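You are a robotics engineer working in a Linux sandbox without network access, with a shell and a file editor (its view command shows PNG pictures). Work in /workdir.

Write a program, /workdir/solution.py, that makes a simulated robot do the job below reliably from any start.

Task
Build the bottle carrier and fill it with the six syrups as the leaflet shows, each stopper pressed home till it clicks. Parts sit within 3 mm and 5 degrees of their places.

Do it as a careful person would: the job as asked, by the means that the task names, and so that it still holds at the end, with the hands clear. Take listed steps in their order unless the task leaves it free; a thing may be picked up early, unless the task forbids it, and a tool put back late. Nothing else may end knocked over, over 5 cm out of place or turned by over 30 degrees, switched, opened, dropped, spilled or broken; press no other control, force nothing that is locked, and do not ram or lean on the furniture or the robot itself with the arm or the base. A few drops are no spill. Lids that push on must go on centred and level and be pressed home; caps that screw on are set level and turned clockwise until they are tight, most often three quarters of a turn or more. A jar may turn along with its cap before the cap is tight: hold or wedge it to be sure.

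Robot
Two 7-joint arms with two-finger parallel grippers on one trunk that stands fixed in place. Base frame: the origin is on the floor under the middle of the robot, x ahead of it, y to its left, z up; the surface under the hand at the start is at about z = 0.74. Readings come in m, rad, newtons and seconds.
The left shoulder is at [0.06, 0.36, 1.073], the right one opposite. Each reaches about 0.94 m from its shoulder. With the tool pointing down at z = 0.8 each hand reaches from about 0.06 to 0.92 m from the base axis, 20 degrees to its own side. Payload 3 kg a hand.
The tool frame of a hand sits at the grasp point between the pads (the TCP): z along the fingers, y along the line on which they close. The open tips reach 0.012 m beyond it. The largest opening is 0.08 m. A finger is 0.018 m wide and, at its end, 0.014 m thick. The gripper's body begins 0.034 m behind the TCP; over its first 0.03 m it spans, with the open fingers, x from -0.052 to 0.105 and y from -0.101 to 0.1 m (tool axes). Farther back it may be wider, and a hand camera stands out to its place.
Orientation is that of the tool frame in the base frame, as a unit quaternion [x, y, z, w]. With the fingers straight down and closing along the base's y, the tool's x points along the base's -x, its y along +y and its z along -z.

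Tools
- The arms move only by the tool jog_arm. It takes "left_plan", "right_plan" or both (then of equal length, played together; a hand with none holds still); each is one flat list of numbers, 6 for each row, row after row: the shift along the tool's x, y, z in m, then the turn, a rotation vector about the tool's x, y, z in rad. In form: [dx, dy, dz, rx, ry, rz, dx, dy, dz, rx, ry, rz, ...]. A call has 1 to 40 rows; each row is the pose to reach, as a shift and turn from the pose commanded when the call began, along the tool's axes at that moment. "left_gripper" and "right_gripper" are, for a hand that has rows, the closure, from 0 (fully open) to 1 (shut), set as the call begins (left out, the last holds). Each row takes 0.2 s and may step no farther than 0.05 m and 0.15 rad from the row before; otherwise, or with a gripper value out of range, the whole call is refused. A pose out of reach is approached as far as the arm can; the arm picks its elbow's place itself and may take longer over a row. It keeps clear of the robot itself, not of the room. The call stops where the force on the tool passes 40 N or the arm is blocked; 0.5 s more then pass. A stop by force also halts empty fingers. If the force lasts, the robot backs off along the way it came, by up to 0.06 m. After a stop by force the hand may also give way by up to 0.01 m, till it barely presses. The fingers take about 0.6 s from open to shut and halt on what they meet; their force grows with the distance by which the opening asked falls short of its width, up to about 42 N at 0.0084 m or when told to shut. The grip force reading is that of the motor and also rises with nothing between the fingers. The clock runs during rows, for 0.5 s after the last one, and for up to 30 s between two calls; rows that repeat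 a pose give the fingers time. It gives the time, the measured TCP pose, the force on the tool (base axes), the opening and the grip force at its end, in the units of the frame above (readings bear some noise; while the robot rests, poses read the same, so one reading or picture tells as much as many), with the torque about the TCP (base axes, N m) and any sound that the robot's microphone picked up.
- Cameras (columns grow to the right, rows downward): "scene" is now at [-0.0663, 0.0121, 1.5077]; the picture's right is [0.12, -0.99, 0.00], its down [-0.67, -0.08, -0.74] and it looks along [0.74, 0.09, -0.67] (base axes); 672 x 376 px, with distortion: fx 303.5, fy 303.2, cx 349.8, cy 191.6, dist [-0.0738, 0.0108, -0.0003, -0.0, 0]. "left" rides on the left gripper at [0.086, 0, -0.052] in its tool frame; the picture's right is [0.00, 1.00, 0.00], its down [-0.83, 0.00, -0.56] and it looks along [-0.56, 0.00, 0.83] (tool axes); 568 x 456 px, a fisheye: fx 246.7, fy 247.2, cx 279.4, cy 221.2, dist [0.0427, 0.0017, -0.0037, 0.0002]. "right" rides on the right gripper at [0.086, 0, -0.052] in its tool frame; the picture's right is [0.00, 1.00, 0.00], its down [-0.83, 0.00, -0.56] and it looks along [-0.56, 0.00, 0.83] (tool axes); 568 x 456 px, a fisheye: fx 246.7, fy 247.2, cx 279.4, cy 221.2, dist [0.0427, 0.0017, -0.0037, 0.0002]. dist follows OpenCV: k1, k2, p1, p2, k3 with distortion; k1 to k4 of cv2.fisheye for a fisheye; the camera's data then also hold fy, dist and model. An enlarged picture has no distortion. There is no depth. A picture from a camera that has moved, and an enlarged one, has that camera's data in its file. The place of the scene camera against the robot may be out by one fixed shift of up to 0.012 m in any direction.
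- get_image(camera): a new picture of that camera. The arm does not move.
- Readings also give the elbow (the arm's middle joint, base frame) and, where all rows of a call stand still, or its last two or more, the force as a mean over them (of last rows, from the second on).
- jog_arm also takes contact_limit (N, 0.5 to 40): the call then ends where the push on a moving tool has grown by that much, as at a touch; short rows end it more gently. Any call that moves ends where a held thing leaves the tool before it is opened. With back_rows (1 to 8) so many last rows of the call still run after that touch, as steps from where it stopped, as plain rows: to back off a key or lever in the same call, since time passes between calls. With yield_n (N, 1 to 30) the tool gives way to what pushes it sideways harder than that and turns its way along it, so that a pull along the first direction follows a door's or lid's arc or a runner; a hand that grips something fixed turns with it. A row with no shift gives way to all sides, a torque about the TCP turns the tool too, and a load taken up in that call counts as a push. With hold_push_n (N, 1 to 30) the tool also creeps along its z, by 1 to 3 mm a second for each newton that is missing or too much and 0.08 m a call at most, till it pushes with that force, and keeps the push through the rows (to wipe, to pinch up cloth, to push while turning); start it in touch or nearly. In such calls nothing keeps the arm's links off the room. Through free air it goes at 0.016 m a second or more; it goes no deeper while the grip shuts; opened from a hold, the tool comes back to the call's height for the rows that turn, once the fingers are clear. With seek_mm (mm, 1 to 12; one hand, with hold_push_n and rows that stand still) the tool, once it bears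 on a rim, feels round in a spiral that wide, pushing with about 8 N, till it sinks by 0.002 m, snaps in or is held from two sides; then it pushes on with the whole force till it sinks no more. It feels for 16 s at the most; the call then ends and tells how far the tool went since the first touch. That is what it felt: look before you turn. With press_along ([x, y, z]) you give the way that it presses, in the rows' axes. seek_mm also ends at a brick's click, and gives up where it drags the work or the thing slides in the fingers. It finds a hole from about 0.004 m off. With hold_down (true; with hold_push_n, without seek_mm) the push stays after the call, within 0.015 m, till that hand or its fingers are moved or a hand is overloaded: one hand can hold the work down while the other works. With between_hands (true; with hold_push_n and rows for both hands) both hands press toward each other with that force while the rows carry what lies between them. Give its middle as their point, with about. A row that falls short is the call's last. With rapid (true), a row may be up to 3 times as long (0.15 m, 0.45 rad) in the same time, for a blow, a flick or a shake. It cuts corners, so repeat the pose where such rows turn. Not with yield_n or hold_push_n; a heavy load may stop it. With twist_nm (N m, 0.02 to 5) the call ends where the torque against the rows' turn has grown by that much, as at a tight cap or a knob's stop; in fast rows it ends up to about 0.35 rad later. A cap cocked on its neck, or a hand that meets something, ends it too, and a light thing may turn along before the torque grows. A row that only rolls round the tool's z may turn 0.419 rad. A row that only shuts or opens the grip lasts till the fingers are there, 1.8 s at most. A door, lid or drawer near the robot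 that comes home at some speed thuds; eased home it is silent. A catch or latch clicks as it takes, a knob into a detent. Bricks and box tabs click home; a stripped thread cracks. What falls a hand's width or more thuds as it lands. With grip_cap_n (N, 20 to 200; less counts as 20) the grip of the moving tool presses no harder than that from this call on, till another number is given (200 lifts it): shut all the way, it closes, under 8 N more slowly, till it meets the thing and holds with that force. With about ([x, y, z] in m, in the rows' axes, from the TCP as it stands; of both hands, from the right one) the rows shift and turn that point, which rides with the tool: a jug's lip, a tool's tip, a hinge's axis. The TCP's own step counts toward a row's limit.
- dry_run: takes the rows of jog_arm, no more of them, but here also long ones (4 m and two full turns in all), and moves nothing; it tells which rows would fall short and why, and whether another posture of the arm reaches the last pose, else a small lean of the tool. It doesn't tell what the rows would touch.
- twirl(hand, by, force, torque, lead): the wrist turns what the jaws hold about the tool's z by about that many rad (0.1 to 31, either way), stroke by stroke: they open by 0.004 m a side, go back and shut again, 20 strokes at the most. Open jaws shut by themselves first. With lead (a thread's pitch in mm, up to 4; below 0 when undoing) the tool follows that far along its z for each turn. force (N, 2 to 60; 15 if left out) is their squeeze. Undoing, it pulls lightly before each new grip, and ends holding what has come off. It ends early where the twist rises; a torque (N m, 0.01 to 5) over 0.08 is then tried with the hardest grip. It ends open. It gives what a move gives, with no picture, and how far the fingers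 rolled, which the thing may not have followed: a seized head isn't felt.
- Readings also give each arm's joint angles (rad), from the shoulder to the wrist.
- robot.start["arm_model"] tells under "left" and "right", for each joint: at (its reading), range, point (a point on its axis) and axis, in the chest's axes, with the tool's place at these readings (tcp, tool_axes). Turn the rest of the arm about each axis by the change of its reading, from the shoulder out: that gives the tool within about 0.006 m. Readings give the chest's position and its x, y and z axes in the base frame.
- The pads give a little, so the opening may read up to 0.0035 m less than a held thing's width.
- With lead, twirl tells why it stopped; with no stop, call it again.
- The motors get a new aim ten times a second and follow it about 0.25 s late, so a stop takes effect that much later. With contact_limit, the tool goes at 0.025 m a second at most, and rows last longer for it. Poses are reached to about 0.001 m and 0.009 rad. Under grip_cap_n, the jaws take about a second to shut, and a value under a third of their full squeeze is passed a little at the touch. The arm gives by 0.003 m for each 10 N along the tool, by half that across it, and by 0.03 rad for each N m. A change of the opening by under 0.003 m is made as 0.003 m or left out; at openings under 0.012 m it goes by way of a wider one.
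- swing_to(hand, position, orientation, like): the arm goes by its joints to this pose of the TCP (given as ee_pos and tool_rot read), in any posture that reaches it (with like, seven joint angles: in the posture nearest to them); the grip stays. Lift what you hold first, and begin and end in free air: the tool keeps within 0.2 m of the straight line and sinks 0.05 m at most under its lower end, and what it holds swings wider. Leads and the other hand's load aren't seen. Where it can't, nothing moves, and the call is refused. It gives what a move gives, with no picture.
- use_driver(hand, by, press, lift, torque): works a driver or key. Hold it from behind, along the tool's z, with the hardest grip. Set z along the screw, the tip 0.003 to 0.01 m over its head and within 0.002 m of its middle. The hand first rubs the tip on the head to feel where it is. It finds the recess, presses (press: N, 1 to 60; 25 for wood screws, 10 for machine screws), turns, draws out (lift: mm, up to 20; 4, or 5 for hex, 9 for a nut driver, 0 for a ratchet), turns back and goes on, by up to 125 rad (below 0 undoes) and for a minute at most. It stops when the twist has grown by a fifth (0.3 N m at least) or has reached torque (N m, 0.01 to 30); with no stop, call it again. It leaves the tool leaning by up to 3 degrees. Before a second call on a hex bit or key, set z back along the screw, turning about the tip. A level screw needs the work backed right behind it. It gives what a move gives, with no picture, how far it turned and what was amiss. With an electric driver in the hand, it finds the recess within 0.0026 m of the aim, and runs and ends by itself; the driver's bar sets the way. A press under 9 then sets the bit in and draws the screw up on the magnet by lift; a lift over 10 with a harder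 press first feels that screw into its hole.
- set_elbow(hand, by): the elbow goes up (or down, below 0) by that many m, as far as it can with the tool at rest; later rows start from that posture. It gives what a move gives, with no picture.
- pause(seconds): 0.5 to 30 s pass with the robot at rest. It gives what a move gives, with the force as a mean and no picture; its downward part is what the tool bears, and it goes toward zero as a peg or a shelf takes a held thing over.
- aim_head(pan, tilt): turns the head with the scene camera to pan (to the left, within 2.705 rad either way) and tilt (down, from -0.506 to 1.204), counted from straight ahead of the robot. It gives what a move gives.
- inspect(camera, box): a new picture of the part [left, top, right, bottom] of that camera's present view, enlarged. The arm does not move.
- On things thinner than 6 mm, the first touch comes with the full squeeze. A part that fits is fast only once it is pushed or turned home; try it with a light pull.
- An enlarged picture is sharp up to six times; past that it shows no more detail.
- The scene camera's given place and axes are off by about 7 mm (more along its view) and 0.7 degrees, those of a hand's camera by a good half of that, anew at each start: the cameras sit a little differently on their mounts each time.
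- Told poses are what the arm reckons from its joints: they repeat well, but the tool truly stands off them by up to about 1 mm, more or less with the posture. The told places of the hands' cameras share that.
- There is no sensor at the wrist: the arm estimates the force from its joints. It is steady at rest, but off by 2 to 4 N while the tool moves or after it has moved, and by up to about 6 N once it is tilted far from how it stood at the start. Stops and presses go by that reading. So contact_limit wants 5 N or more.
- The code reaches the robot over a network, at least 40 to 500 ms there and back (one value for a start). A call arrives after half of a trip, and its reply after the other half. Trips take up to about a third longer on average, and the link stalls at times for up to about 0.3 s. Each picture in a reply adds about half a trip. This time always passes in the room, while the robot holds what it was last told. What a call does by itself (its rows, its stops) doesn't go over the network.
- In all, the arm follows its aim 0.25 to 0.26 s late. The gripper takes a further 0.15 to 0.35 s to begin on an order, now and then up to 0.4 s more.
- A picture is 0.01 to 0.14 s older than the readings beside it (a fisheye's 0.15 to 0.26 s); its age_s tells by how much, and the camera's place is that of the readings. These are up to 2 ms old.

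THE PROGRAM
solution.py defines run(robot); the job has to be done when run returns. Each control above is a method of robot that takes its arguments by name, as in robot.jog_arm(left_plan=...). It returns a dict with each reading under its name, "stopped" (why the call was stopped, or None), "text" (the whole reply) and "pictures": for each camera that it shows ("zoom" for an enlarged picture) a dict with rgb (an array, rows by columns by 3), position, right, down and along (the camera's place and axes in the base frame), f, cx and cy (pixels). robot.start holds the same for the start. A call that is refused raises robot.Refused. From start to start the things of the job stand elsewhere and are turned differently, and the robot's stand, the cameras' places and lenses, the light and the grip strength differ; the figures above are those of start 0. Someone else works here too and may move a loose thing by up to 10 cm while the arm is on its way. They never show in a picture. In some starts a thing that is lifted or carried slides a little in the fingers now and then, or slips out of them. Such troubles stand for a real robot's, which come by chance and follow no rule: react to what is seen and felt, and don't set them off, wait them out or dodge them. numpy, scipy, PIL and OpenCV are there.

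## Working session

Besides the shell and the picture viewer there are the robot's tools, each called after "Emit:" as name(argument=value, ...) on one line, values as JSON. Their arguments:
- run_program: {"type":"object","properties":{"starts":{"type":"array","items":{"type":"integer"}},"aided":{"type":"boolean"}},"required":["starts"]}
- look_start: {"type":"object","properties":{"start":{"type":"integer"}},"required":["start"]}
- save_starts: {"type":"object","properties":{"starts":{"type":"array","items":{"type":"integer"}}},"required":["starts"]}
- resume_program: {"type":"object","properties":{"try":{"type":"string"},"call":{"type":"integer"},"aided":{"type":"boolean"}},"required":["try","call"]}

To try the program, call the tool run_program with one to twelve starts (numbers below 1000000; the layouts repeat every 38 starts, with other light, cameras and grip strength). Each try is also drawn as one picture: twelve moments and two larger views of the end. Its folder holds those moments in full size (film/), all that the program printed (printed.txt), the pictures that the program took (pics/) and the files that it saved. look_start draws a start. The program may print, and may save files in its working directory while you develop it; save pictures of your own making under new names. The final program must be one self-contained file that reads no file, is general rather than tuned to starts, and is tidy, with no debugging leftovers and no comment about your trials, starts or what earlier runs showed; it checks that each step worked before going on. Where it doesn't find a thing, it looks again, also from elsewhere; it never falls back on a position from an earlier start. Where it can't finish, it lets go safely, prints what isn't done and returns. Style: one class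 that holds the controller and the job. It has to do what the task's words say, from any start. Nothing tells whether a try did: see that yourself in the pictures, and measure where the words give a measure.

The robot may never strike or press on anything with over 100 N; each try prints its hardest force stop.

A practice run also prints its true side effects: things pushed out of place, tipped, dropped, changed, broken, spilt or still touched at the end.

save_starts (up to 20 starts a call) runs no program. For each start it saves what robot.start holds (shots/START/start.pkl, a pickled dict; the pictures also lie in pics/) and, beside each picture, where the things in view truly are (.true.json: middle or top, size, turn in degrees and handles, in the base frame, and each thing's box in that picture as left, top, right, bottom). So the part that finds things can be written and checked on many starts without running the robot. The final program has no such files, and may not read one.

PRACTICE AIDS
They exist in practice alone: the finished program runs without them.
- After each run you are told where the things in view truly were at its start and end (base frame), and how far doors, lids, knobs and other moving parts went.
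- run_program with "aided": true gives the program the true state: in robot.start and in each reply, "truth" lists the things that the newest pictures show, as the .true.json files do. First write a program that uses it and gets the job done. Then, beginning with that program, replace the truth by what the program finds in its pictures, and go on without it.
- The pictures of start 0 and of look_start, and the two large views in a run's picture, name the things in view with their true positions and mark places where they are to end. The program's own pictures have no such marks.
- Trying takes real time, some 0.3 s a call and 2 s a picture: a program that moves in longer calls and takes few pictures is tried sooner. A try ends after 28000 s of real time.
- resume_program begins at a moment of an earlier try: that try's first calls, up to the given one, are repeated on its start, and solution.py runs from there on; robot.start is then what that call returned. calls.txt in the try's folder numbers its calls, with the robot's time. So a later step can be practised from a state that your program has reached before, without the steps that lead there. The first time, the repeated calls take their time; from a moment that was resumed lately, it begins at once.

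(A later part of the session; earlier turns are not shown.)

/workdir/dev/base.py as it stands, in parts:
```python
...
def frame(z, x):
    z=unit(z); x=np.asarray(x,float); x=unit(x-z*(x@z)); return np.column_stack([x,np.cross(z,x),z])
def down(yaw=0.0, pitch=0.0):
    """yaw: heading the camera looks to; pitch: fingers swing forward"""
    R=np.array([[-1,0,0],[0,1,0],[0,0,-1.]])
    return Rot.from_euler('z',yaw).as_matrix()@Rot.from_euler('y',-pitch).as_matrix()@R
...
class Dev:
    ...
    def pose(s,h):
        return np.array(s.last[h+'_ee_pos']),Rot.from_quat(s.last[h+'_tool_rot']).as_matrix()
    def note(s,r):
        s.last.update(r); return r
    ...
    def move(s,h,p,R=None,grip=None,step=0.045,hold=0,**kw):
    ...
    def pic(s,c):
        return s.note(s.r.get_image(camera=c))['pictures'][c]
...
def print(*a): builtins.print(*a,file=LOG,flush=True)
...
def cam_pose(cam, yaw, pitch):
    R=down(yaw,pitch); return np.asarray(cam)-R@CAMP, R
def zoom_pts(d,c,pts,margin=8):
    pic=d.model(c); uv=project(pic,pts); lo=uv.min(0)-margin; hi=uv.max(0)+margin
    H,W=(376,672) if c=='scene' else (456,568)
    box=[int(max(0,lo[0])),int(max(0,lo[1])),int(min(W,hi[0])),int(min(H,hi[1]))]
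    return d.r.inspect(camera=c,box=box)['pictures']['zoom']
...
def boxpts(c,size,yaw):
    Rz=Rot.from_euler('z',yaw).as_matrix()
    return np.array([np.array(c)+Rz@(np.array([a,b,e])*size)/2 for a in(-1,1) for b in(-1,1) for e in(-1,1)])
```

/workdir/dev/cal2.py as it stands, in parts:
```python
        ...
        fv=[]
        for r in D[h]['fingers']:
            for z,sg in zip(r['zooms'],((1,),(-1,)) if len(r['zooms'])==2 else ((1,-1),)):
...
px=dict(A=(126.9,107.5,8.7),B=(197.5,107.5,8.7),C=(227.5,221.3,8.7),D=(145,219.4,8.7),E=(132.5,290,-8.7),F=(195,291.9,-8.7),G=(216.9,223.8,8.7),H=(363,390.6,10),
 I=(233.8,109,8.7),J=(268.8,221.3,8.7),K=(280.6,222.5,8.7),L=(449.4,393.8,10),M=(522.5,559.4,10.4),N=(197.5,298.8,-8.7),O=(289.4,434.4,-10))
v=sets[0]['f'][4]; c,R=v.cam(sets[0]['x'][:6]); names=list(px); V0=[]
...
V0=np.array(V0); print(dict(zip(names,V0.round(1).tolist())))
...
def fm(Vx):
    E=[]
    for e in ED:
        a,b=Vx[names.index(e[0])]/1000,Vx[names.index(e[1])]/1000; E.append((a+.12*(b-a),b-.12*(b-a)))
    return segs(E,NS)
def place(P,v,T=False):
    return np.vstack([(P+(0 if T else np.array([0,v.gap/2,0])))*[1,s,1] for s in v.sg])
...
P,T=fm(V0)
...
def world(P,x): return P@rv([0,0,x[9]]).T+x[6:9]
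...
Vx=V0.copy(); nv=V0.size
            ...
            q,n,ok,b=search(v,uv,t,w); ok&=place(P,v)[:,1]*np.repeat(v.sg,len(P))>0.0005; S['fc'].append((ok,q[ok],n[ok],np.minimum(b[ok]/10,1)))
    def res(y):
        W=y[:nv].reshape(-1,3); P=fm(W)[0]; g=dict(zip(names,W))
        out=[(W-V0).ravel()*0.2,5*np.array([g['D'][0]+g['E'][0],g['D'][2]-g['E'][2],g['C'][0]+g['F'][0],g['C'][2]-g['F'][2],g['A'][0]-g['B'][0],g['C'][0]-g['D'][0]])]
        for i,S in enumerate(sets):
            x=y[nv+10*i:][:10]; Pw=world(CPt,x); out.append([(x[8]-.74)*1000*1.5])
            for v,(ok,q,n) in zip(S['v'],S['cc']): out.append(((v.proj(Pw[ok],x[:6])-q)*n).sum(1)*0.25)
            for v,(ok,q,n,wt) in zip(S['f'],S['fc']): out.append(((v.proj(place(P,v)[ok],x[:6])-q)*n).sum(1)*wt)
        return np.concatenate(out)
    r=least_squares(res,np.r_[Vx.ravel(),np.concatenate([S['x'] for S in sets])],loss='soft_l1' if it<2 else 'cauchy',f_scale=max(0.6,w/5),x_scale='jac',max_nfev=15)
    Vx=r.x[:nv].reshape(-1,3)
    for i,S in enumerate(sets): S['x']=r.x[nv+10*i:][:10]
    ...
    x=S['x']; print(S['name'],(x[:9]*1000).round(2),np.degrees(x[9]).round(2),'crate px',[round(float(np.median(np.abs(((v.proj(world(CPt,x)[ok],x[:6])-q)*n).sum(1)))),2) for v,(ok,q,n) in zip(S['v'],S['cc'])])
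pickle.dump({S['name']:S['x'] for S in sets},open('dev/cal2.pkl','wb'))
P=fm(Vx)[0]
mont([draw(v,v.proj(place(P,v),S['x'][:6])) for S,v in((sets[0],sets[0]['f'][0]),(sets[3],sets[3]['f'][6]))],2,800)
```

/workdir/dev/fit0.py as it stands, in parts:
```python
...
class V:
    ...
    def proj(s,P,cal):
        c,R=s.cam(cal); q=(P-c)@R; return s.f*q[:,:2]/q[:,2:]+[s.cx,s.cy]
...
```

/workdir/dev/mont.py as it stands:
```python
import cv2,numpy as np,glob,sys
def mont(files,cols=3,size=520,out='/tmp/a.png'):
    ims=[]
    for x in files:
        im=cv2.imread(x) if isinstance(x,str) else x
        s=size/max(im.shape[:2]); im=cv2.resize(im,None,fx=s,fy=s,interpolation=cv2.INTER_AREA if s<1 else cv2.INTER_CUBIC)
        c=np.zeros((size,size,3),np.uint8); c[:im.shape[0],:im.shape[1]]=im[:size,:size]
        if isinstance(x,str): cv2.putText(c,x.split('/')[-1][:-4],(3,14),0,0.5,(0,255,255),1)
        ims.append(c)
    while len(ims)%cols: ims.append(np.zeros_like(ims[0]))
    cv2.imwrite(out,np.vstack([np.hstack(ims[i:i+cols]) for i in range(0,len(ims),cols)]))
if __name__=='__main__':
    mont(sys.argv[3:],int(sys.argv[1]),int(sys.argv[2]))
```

View /tmp/a.png

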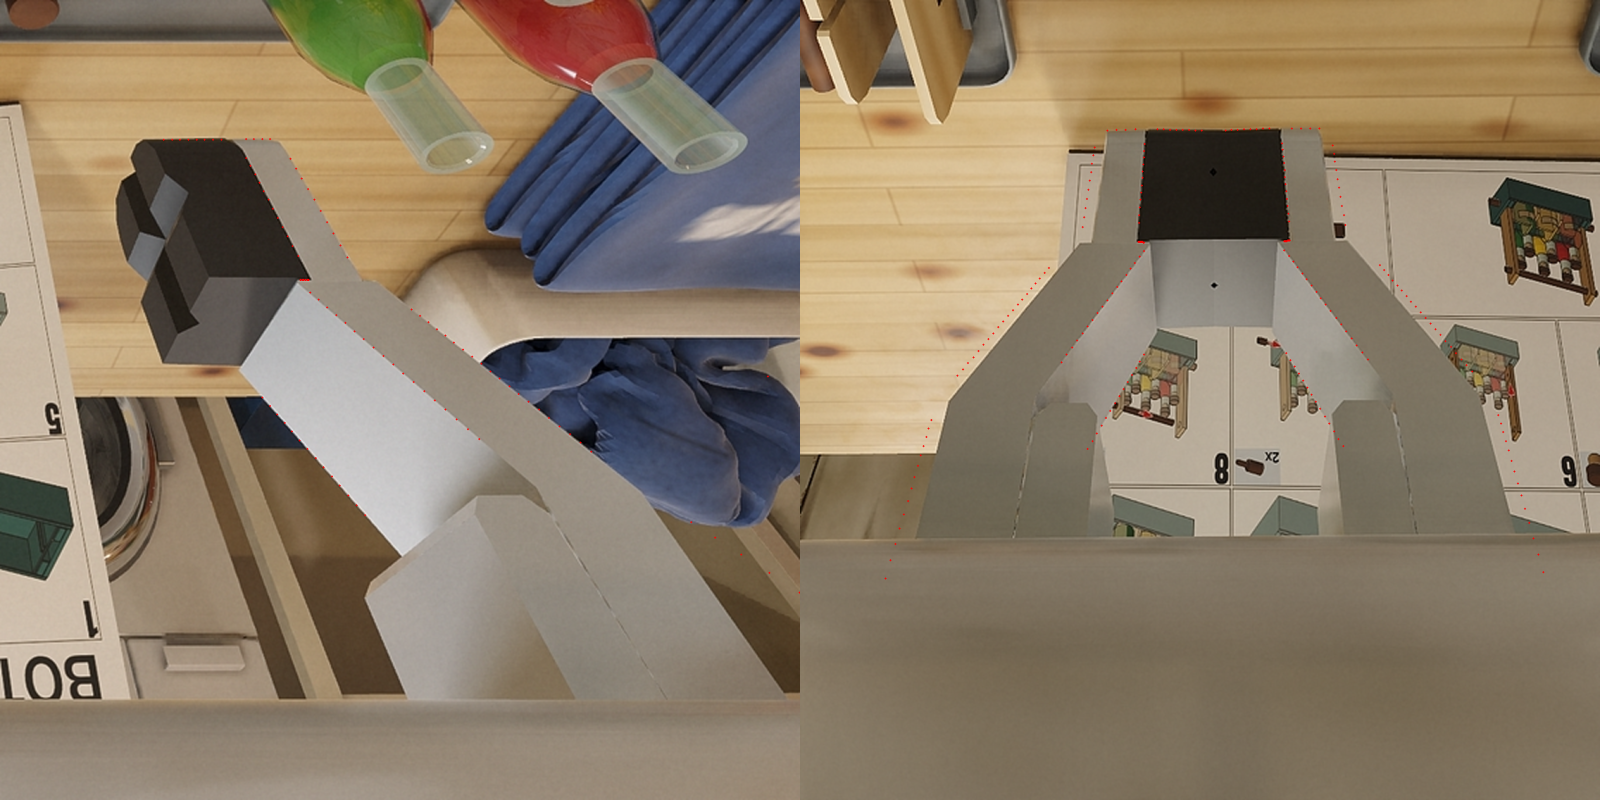

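```bash
cd /workdir; cat >> dev/fit0.py <<'EOF'
def gn(fun,prior,x,scale,eps,iters=4):
    for _ in range(iters):
        r=fun(x); p=prior(x); J=np.empty((len(r),len(x))); Jp=np.empty((len(p),len(x)))
        for i in range(len(x)):
            y=x.copy(); y[i]+=eps[i]; J[:,i]=(fun(y)-r); Jp[:,i]=(prior(y)-p)
        w=1/(1+(r/scale)**2); Hs=J.T@(J*w[:,None])+Jp.T@Jp
        x=x-np.linalg.solve(Hs+1e-12*np.eye(len(x)),J.T@(w*r)+Jp.T@p)*eps
    return x,fun(x)
EOF
python3 - <<'EOF'
s=open('/workdir/dev/cal2.py').read()
s=s.replace("for r in D[h]['fingers']:","for r in D[h]['fingers'][:3]:")
a=s.index("    def res(y):"); b=s.index("    Vx=r.x[:nv]")
s=s[:a]+'''    def pri(y):
        W=y[:nv].reshape(-1,3); g=dict(zip(names,W))
        return np.r_[(W-V0).ravel()*0.5,5*np.array([g['D'][0]+g['E'][0],g['D'][2]-g['E'][2],g['C'][0]+g['F'][0],g['C'][2]-g['F'][2],g['A'][0]-g['B'][0],g['C'][0]-g['D'][0]]),(y[nv+8::10]-.74)*1500]
    def res(y):
        P=fm(y[:nv].reshape(-1,3))[0]; out=[]
        for i,S in enumerate(sets):
            x=y[nv+10*i:][:10]; Pw=world(CPt,x)
            for v,(ok,q,n) in zip(S['v'],S['cc']): out.append(((v.proj(Pw[ok],x[:6])-q)*n).sum(1)*0.25)
            for v,(ok,q,n,wt) in zip(S['f'],S['fc']): out.append(((v.proj(place(P,v)[ok],x[:6])-q)*n).sum(1)*wt)
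        return np.concatenate(out)
    class r: pass
    r.x,r.fun=gn(res,pri,np.r_[Vx.ravel(),np.concatenate([S['x'] for S in sets])],max(0.6,w/4),np.r_[np.full(nv,1e-3),np.full(40,1e-6)])
'''+s[b:]
s=s.replace("sets[3]['f'][6]","sets[3]['f'][5]").replace("(522.5,559.4,10.4)","(495,497,10.3)")
open('/workdir/dev/cal2.py','w').write(s)
EOF
python3 dev/cal2.py | tail -7
```

```text
3 0.123
2.5 0.12
{'A': [7.93, -0.21, 9.76], 'B': [7.98, 9.75, 9.91], 'C': [8.74, 9.4, -5.9], 'D': [8.71, -0.21, -5.82], 'E': [-8.73, -0.0, -5.85], 'F': [-8.81, 7.87, -6.0], 'G': [8.58, 8.22, -6.32], 'H': [9.91, 17.52, -22.47], 'I': [8.26, 14.4, 9.67], 'J': [8.13, 14.6, -6.19], 'K': [8.45, 15.74, -6.09], 'L': [9.96, 25.41, -22.76], 'M': [10.01, 25.39, -30.06], 'N': [-9.47, 8.46, -6.75], 'O': [-10.68, 16.17, -20.06]}
(1, 'right') [ -0.99   0.89   5.57   0.25   1.42  -2.48 711.22  14.57 740.5 ] 17.58 crate px [0.23, 0.5, 0.43, 0.23, 0.42, 0.29, 0.2]
(1, 'left') [  2.8    1.62  -2.07  -4.16   4.89  -5.13 711.09  12.75 739.26] 17.4 crate px [0.16, 0.48, 0.42, 0.35, 0.69, 0.43, 0.17]
(16, 'right') [ -3.09  -0.11   4.08  -1.15  -0.96   1.15 713.77 116.87 740.02] 96.32 crate px [0.36, 0.33, 0.49, 0.39, 0.91, 0.33, 0.36]
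(16, 'left') [  4.61   0.21  -8.35  -5.82   2.77   5.5  713.41 118.26 739.18] 96.35 crate px [0.32, 0.3, 0.24, 0.44, 0.25, 0.6, 0.34]
```

View /tmp/a.png

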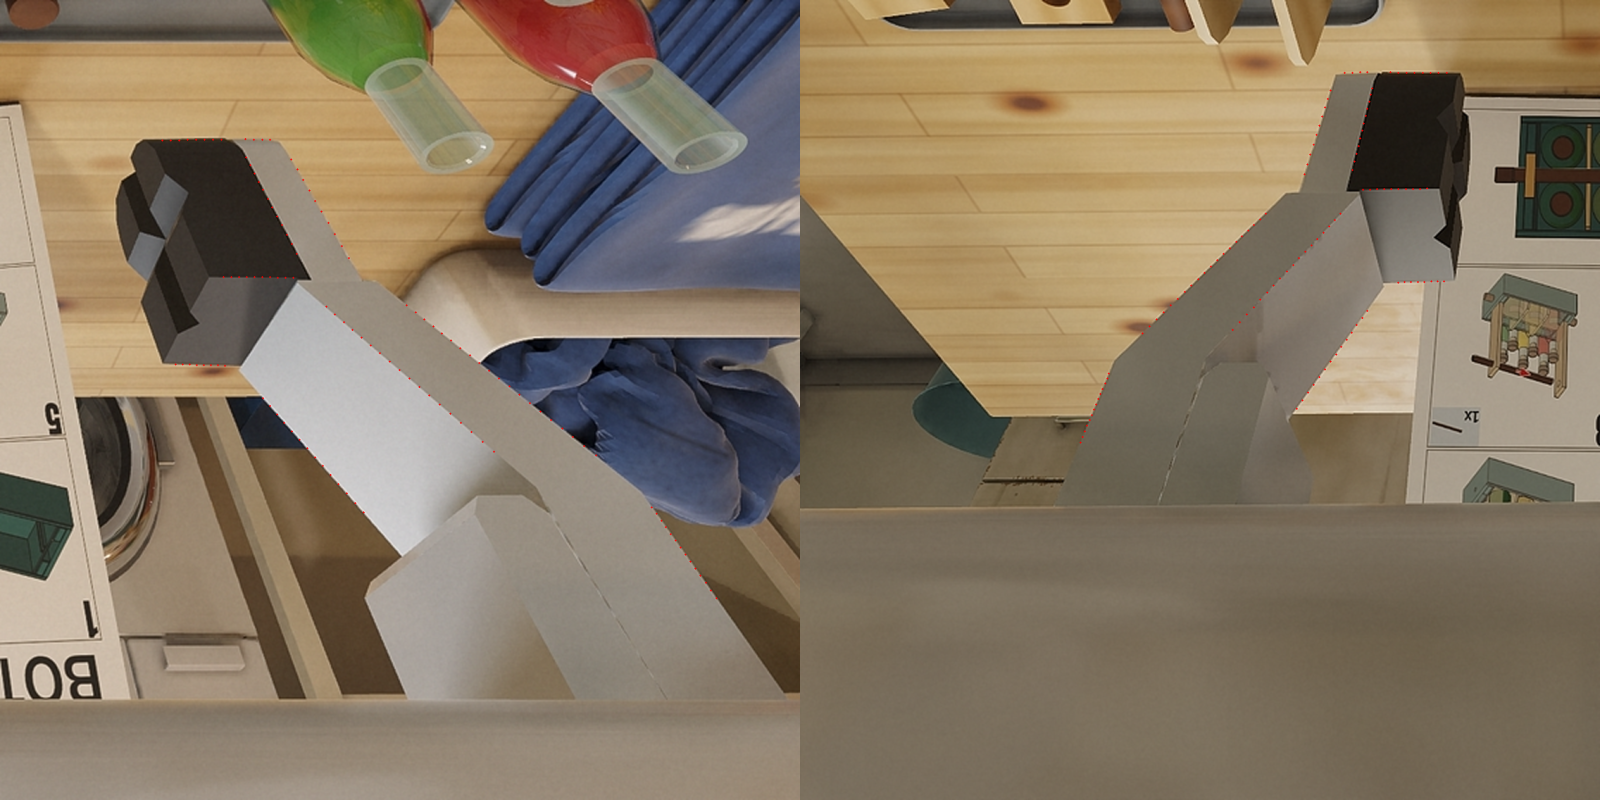

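```bash
cd /workdir; cat > dev/e1.py <<'EOF'
def run(robot):
    d=Dev(robot); T=robot.start['truth']; out={}
    def shot(h,name,c,size,yaw=0):
        out[name]=dict(zoom=zoom_pts(d,h,boxpts(c,np.array(size),yaw),4),pose=d.pose(h),h=h)
    def at(h,cam,yaw,pitch): d.move(h,*cam_pose(cam,yaw,pitch),hold=1)
    d.move('left',[0.4,0.55,1.1],down(0.5))
    h='right'
    at(h,(0.58,-0.30,1.12),0,0.0); shot(h,'tray',(0.74,-0.30,0.76),(0.42,0.36,0.02))
    at(h,(0.59,-0.36,0.90),0,0.0); shot(h,'peg_top',(0.607,-0.319,0.761),(0.04,0.06,0.03)); shot(h,'post_end',(0.675,-0.332,0.762),(0.08,0.06,0.02)); shot(h,'rod_end',(0.66,-0.27,0.762),(0.06,0.04,0.03))
    at(h,(0.50,-0.33,0.83),0,0.45); shot(h,'peg_side',(0.607,-0.319,0.757),(0.03,0.07,0.035));shot(h,'post_side',(0.66,-0.332,0.757),(0.03,0.07,0.035)); shot(h,'rod_side',(0.66,-0.27,0.757),(0.05,0.04,0.035))
    at(h,(0.60,-0.33,0.98),0,0.2)
    at(h,(0.72,-0.34,0.95),0,0.1); shot(h,'post_far',(0.86,-0.327,0.762),(0.08,0.06,0.02))
    at(h,(0.72,-0.40,0.93),1.57,0.2); shot(h,'long',(0.764,-0.226,0.78),(0.2,0.01,0.08))
    at(h,(0.60,-0.2,1.0),0,0.2)
    at(h,(0.62,-0.02,0.95),-1.3,0.2); shot(h,'short',(0.655,-0.19,0.78),(0.13,0.01,0.08))
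    at(h,(0.50,-0.05,0.90),0.3,0.4); at(h,(0.47,-0.06,0.83),0.3,0.5); shot(h,'crate_end',(0.598,-0.022,0.77),(0.01,0.14,0.07),0.3)
    at(h,(0.50,-0.05,0.95),0.3,0.2); at(h,(0.62,-0.015,0.93),0.3,0.0); shot(h,'socket',(0.613,-0.017,0.78),(0.05,0.07,0.06),0.3); shot(h,'groove',(0.80,0.041,0.775),(0.04,0.07,0.06),0.3)
    d.move(h,[0.5,-0.3,1.1],down(0))
    h='left'
    at(h,(0.55,0.30,1.15),0,0.0); shot(h,'ltray',(0.71,0.30,0.76),(0.40,0.36,0.02))
    at(h,(0.57,0.31,1.03),0,0.0); shot(h,'mouth',(0.62,0.31,0.89),(0.04,0.04,0.04))
    at(h,(0.40,0.31,1.0),0,0.5); at(h,(0.40,0.31,0.87),0,0.8); shot(h,'bottle',(0.62,0.31,0.826),(0.06,0.06,0.17)); shot(h,'neck',(0.62,0.31,0.88),(0.04,0.04,0.07))
    at(h,(0.42,0.225,0.80),0,0.9); shot(h,'stopper',(0.615,0.235,0.758),(0.04,0.04,0.035))
    pickle.dump(out,open('parts.pkl','wb'))
EOF
cat dev/base.py dev/e1.py > solution.py
```

```text
(no output)
```

Emit:
run_program(starts=[1], aided=true)

```text
start 1: the program ran to its end; ended at 58 s after 37 calls; force stops 0; side effects: none; picture: runs/007_start1/film.png
truly, at the start (base frame, m): carrier crate middle [0.711, 0.013, 0.77], turned 17.0 degrees; handle post middle [0.768, -0.329, 0.762], turned 2.0 degrees; locking peg middle [0.607, -0.319, 0.761], turned -88.0 degrees; short divider middle [0.655, -0.19, 0.78], turned 2.0 degrees; handle post middle [0.812, -0.418, 0.762], turned -6.0 degrees; locking peg middle [0.61, -0.404, 0.761], turned -88.0 degrees; short divider middle [0.811, -0.185, 0.78], turned 2.0 degrees; long divider middle [0.764, -0.226, 0.78], turned 2.0 degrees; handle rod middle [0.766, -0.267, 0.764], turned 2.0 degrees; raspberry syrup bottle middle [0.62, 0.405, 0.826], turned -90.0 degrees; raspberry syrup bottle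 middle [0.8, 0.405, 0.826], turned -90.0 degrees; quince syrup bottle middle [0.71, 0.405, 0.826], turned -90.0 degrees; quince syrup bottle middle [0.71, 0.31, 0.826], turned -90.0 degrees; mint syrup bottle middle [0.8, 0.31, 0.826], turned -90.0 degrees; mint syrup bottle middle [0.62, 0.31, 0.826], turned -90.0 degrees; cork stopper middle [0.615, 0.235, 0.758], turned -90.0 degrees
truly, at the end (base frame, m): carrier crate middle [0.711, 0.013, 0.77], turned 17.0 degrees; handle post middle [0.768, -0.329, 0.762], turned 2.0 degrees; locking peg middle [0.607, -0.319, 0.761], turned -88.0 degrees; short divider middle [0.655, -0.19, 0.78], turned 2.0 degrees; handle post middle [0.812, -0.418, 0.762], turned -6.0 degrees; locking peg middle [0.61, -0.404, 0.761], turned -88.0 degrees; short divider middle [0.811, -0.185, 0.78], turned 2.0 degrees; long divider middle [0.764, -0.226, 0.78], turned 2.0 degrees; handle rod middle [0.766, -0.267, 0.764], turned 2.0 degrees; raspberry syrup bottle middle [0.62, 0.405, 0.826], turned -90.0 degrees; raspberry syrup bottle middle [0.8, 0.405, 0.826], turned -90.0 degrees; quince syrup bottle middle [0.71, 0.405, 0.826], turned -90.0 degrees; quince syrup bottle middle [0.71, 0.31, 0.826], turned -90.0 degrees; mint syrup bottle middle [0.8, 0.31, 0.826], turned -90.0 degrees; mint syrup bottle middle [0.62, 0.31, 0.826], turned -90.0 degrees; cork stopper middle [0.615, 0.235, 0.758], turned -90.0 degrees
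```

```bash
cd /workdir; cat > dev/meas.py <<'EOF'
import sys; sys.path.insert(0,'dev')
from fit0 import *
from mont import mont
D=pickle.load(open('runs/007_start1/parts.pkl','rb')); X=pickle.load(open('dev/cal2.pkl','rb'))
def ortho(name,o,a,b,ra,rb,px=700,step=5):
    r=D[name]; v=V(r['zoom'],r['pose']); cal=X[(1,r['h'])][:6]; k=px/max(ra[1]-ra[0],rb[1]-rb[0])
    A,B=np.meshgrid(ra[0]+np.arange(int((ra[1]-ra[0])*k))/k,rb[1]-np.arange(int((rb[1]-rb[0])*k))/k)
    P=np.array(o)+(A.reshape(-1,1)*np.array(a)+B.reshape(-1,1)*np.array(b))/1000
    uv=v.proj(P,cal).astype(np.float32); im=cv2.remap(cv2.cvtColor(v.rgb,cv2.COLOR_RGB2BGR),uv[:,0].reshape(A.shape),uv[:,1].reshape(A.shape),cv2.INTER_CUBIC)
    im=(255*(im/255.)**0.7).astype(np.uint8)
    for x in range(-(-ra[0]//step)*step,ra[1]+1,step):
        for y in range(-(-rb[0]//step)*step,rb[1]+1,step):
            p=(int(round((x-ra[0])*k)),int(round((rb[1]-y)*k))); cv2.drawMarker(im,p,(255,255,0),cv2.MARKER_CROSS,5 if x%(2*step)==0 and y%(2*step)==0 else 1)
            if y%(2*step)==0: cv2.putText(im,str(y),(0,p[1]+4),0,0.4,(0,255,255),1)
        if x%(2*step)==0: cv2.putText(im,str(x),(p[0]-10,im.shape[0]-4),0,0.4,(0,255,255),1)
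    cv2.putText(im,name,(40,14),0,0.5,(255,255,255),1)
    return im
def ax(deg): a=np.radians(deg); return np.array([np.cos(a),np.sin(a),0])
Z=np.array([0,0,1.])
EOF
grep -c "stop None" runs/007_start1/log.txt; grep -v "stop None" runs/007_start1/log.txt | cut -c1-200; cat > /tmp/m.py <<'EOF'
exec(open('dev/meas.py').read())
mont([ortho('long',np.array([0.764,-0.226,0.744])-0.003*ax(92),ax(2),Z,(-100,100),(-10,80),850),
 ortho('short',np.array([0.655,-0.19,0.744])+0.003*ax(92),ax(2),Z,(-70,70),(-10,80),850),
 ortho('tray',[0,0,0.75],[0,-1,0],[1,0,0],(120,500),(500,960),850,20),
 ortho('ltray',[0,0,0.75],[0,-1,0],[1,0,0],(-500,-120),(500,960),850,20)],2,850)
EOF
python3 /tmp/m.py
```

```text
19
```

View /tmp/a.png

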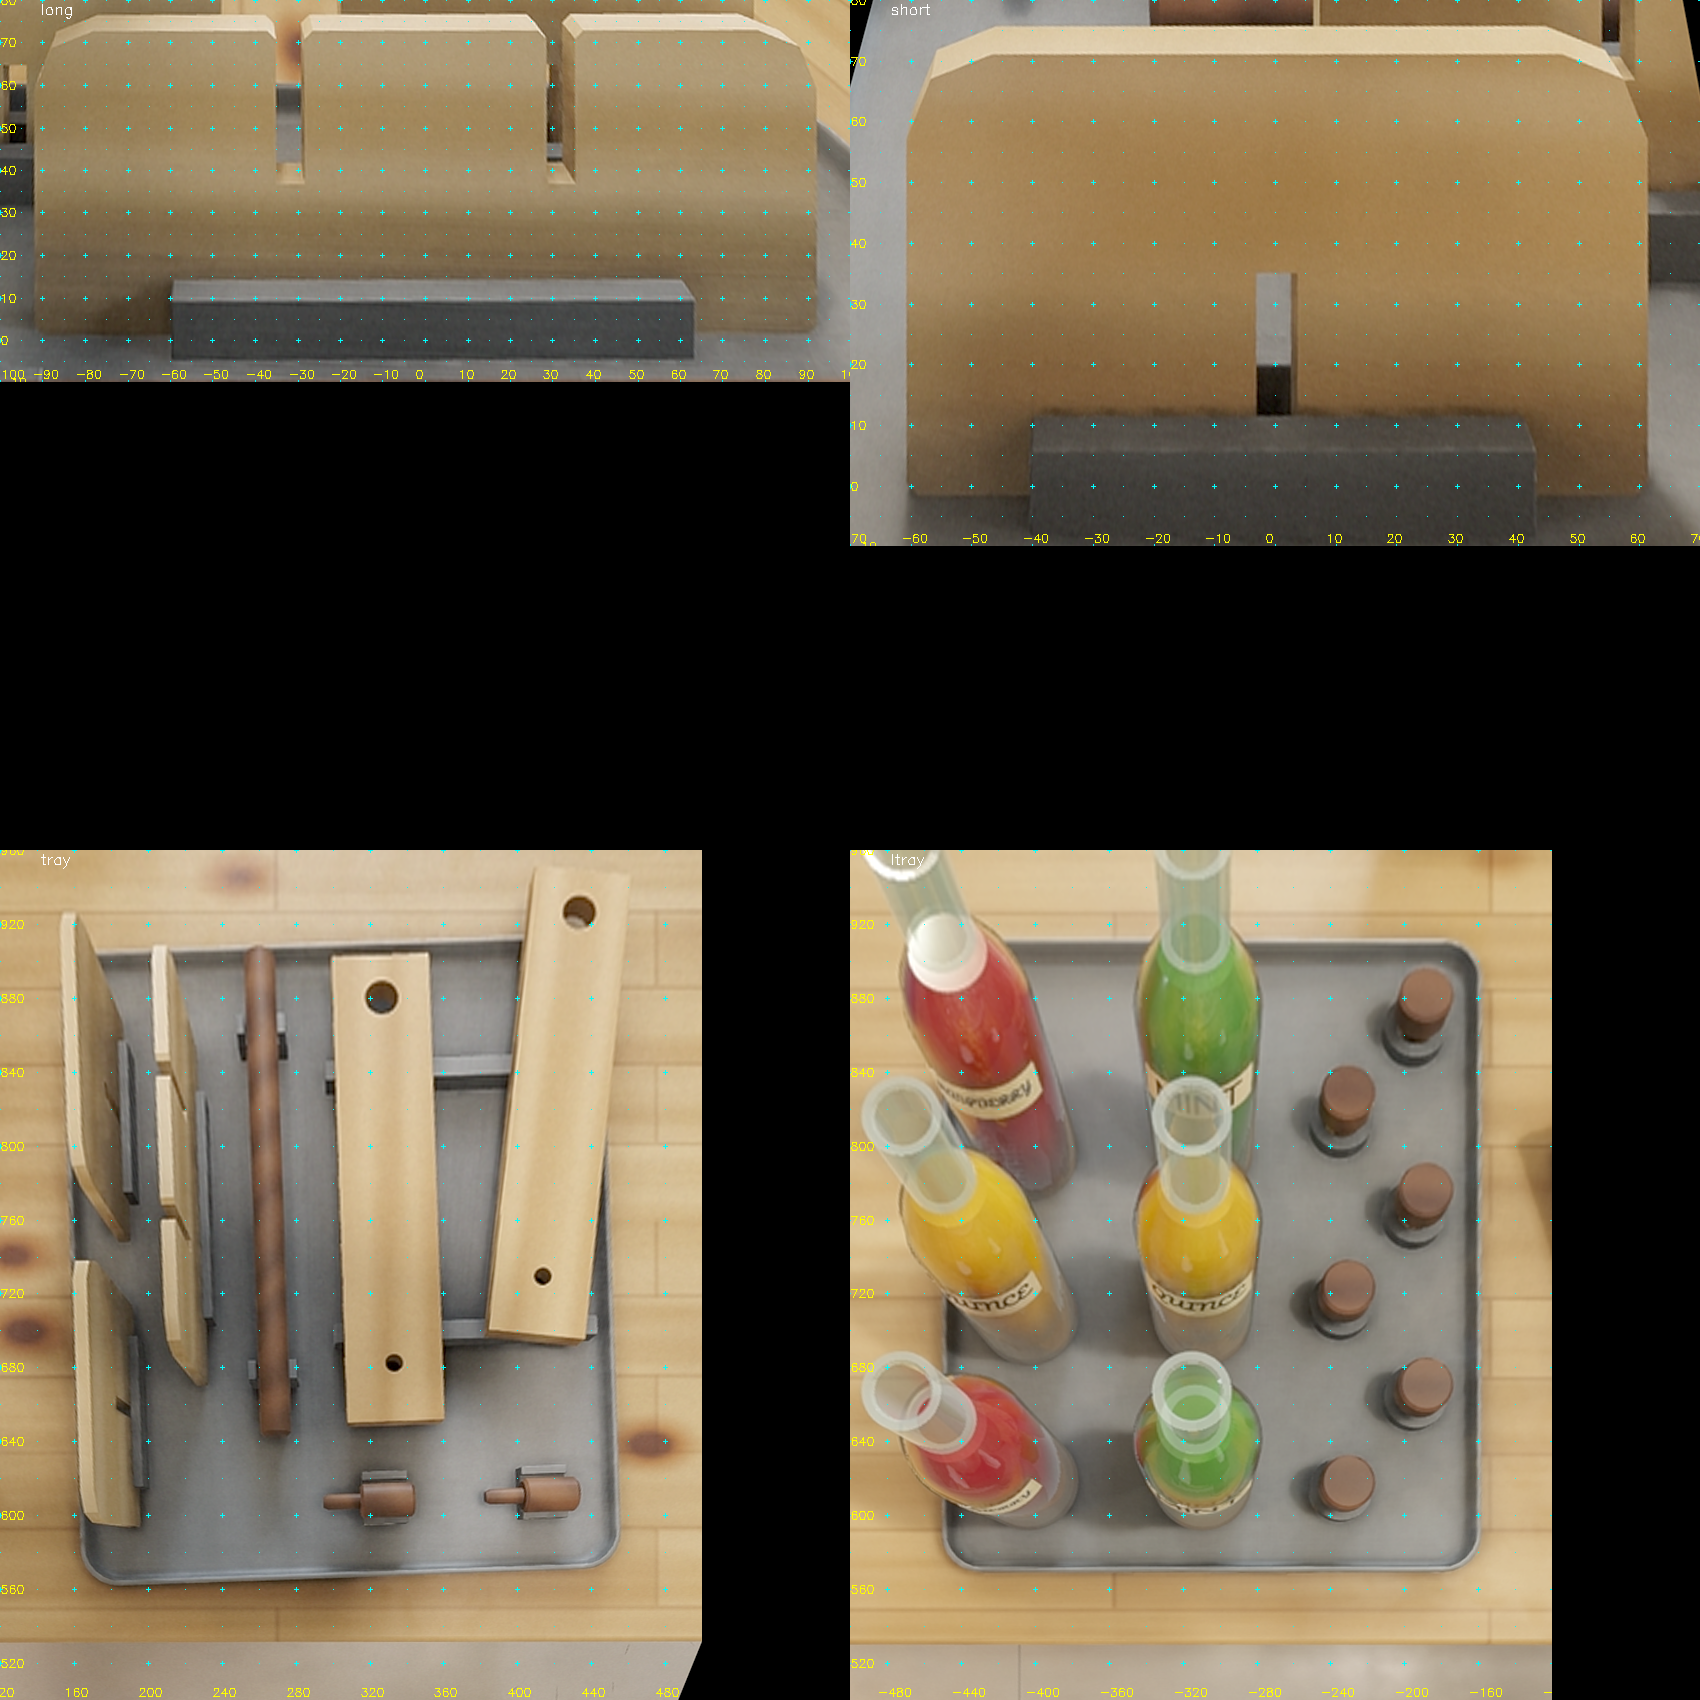

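```bash
cd /workdir; cat > /tmp/m.py <<'EOF'
exec(open('dev/meas.py').read())
c=np.array([0.7112,0.0146,0.74]); cx,cy=ax(17.58),ax(107.58)
mont([ortho('peg_top',[0.607,-0.319,0.7605],ax(92),ax(182),(-30,30),(-20,20),560,2),
 ortho('peg_side',[0.607,-0.319,0.744],ax(92),Z,(-30,30),(-10,36),560,2),
 ortho('post_end',[0.768,-0.329,0.768],ax(2),ax(92),(-130,-60),(-35,35),560,5),
 ortho('post_far',[0.768,-0.329,0.768],ax(2),ax(92),(60,130),(-35,35),560,5),
 ortho('rod_end',[0.766,-0.267,0.764],ax(2),ax(92),(-136,-76),(-24,24),560,2),
 ortho('crate_end',c-0.118*cx,-cy,Z,(-40,40),(-5,65),560,5),
 ortho('socket',c+0.060*Z,cy,cx,(-35,35),(-125,-75),560,5),
 ortho('groove',c+0.087*cx,-cy,Z,(-30,30),(0,64),560,2),
 ortho('stopper',[0.615,0.235,0.744],ax(90),Z,(-20,20),(-4,36),560,2)],3,560)
EOF
python3 /tmp/m.py; cp /tmp/a.png /tmp/b.png; cat > /tmp/m.py <<'EOF'
exec(open('dev/meas.py').read())
mont([ortho('bottle',[0.62,0.31,0.744],ax(90),Z,(-50,50),(-10,175),640,5),
 ortho('neck',[0.62,0.31,0.744],ax(90),Z,(-36,36),(100,172),640,2),
 ortho('mouth',[0.62,0.31,0.909],ax(90),ax(0),(-24,24),(-28,20),640,2)],3,640)
EOF
python3 /tmp/m.py
```

```text
(no output)
```

View /tmp/b.png

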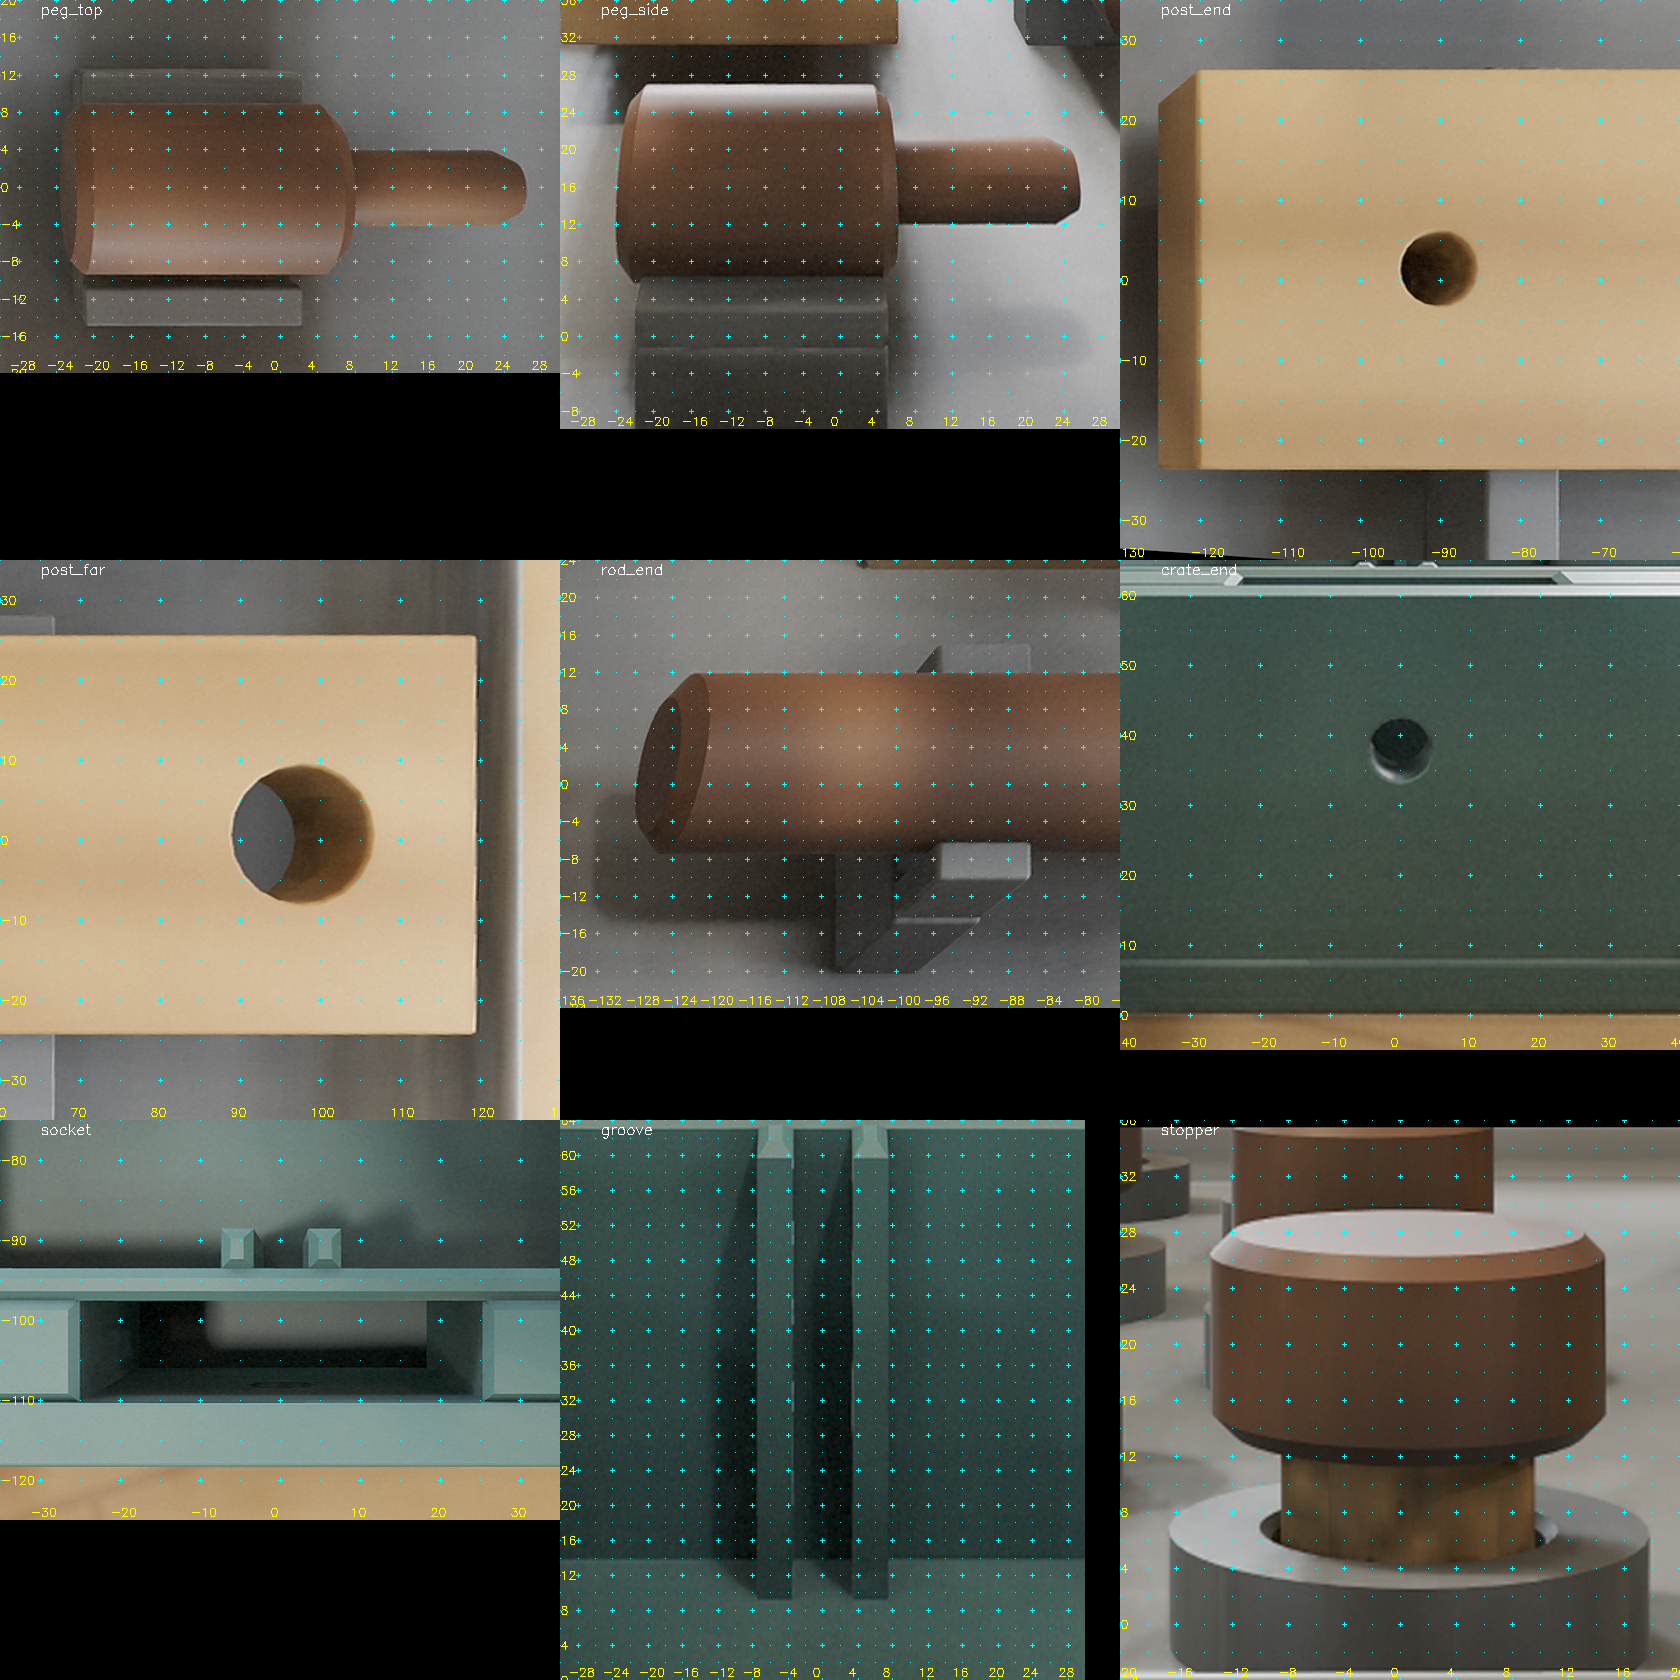

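View /tmp/a.png

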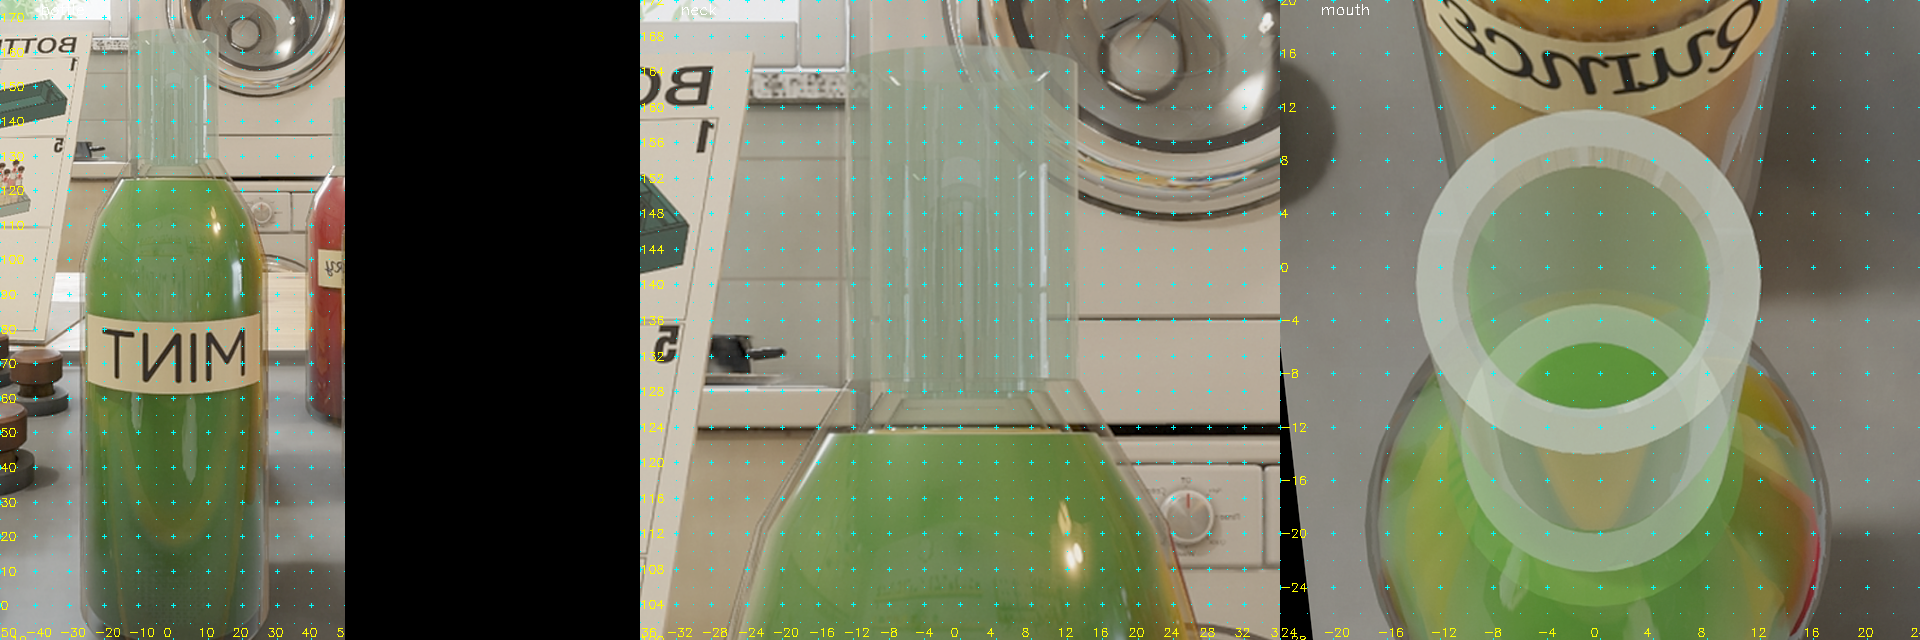

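```bash
cd /workdir
cat > dev/e1.py <<'EOF'
def run(robot):
    d=Dev(robot); T=robot.start['truth']; t0=time.time()
    d.move('left',[0.5,0.4,1.1],down(0.0))
    h='right'; p=np.array([0.65,0.0,1.0]); R=down(0.3,0.2)
    def st(tag,p,R,**k):
        rows=d.rows(h,p,R,hold=k.pop('hold',0)); r=d.note(robot.jog_arm(right_plan=[float(v) for x in rows for v in x],**k)); d.cmd[h]=(p.copy(),R)
        q,Q=d.pose(h); print(tag,np.round((q-p)*1000,1),np.round(Rot.from_matrix(Q@R.T).as_rotvec()*1000,0),r['right_force'],r['right_joint angles'],r['clock'])
    st('go',p,R)
    st('hold',p,R,hold=5)
    for i in range(10): p=p+[0,0,-0.001]; st('z1',p,R)
    for i in range(5): p=p+[0,0,-0.01]; st('z10',p,R)
    for i in range(10): p=p+[0,0.0003,0]; st('y.3',p,R)
    for i in range(6): p=p-[0,0.0003,0]; st('y-.3',p,R)
    for i in range(10): R=Rot.from_rotvec([0.0015,0,0]).as_matrix()@R; st('rx',p,R)
    # hands face to face
    d.move('right',[0.55,-0.12,1.10],down(0))
    Rr=frame([0,1,0],[0,0,1]); Rl=frame([0,-np.cos(.35),-np.sin(.35)],[0,0,1])
    d.move('right',[0.58,0,1.05],Rr,grip=0.9)
    d.move('left',[0.58,0.1,1.12],Rl,grip=0.5)
    r=d.move('left',[0.58,0.0,1.082],Rl); print(r['text'])
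    d.pic('left'); d.pic('scene')
    r=robot.dry_run(right_plan=[0,0,-0.1,0,0,0, 0.6,0,-0.1,0,0,0]); print(r)
    d.move('right',[0.58,-0.1,1.05],Rr); d.move('right',[0.5,-0.3,1.1],down(0))
    d.move('left',[0.55,0.2,1.1],down(0))
    c=np.array([0.7111,0.0128,0]); a=np.radians(17.4); Rz=lambda a:Rot.from_euler('z',a).as_matrix()
    g=np.array([0,0.065,0.791]); h='left'
    d.move(h,c+Rz(a)@g+[0,0,0.08],down(a),grip=0.6); d.move(h,c+Rz(a)@g,down(a)); r=d.move(h,c+Rz(a)@g,down(a),grip=1,hold=5); print(r['text'])
    d.move(h,c+Rz(a)@g+[0,0,0.002],down(a))
    for b in np.linspace(a,np.pi/2,5)[1:]: d.move(h,np.array([0.71,0.0,0.002])+Rz(b)@g,down(b),step=0.01)
    d.move(h,np.array([0.62,0.0,0.002])+Rz(b)@g,down(b),step=0.01)
    r=d.move(h,np.array([0.62,0.0,0.02])+Rz(b)@g,down(b),hold=4); print(r['text']); print([t for t in d.note(robot.get_image(camera='scene'))['truth'] if 'crate' in t['name']])
    d.move(h,np.array([0.62,0.0,0.0])+Rz(b)@g,down(b),step=0.005)
    d.move(h,*d.cmd[h],grip=0.6,hold=4); d.move(h,d.cmd[h][0]+[0,0,0.1])
    print(time.time()-t0)
EOF
cat dev/base.py dev/e1.py > solution.py
```

```text
(no output)
```

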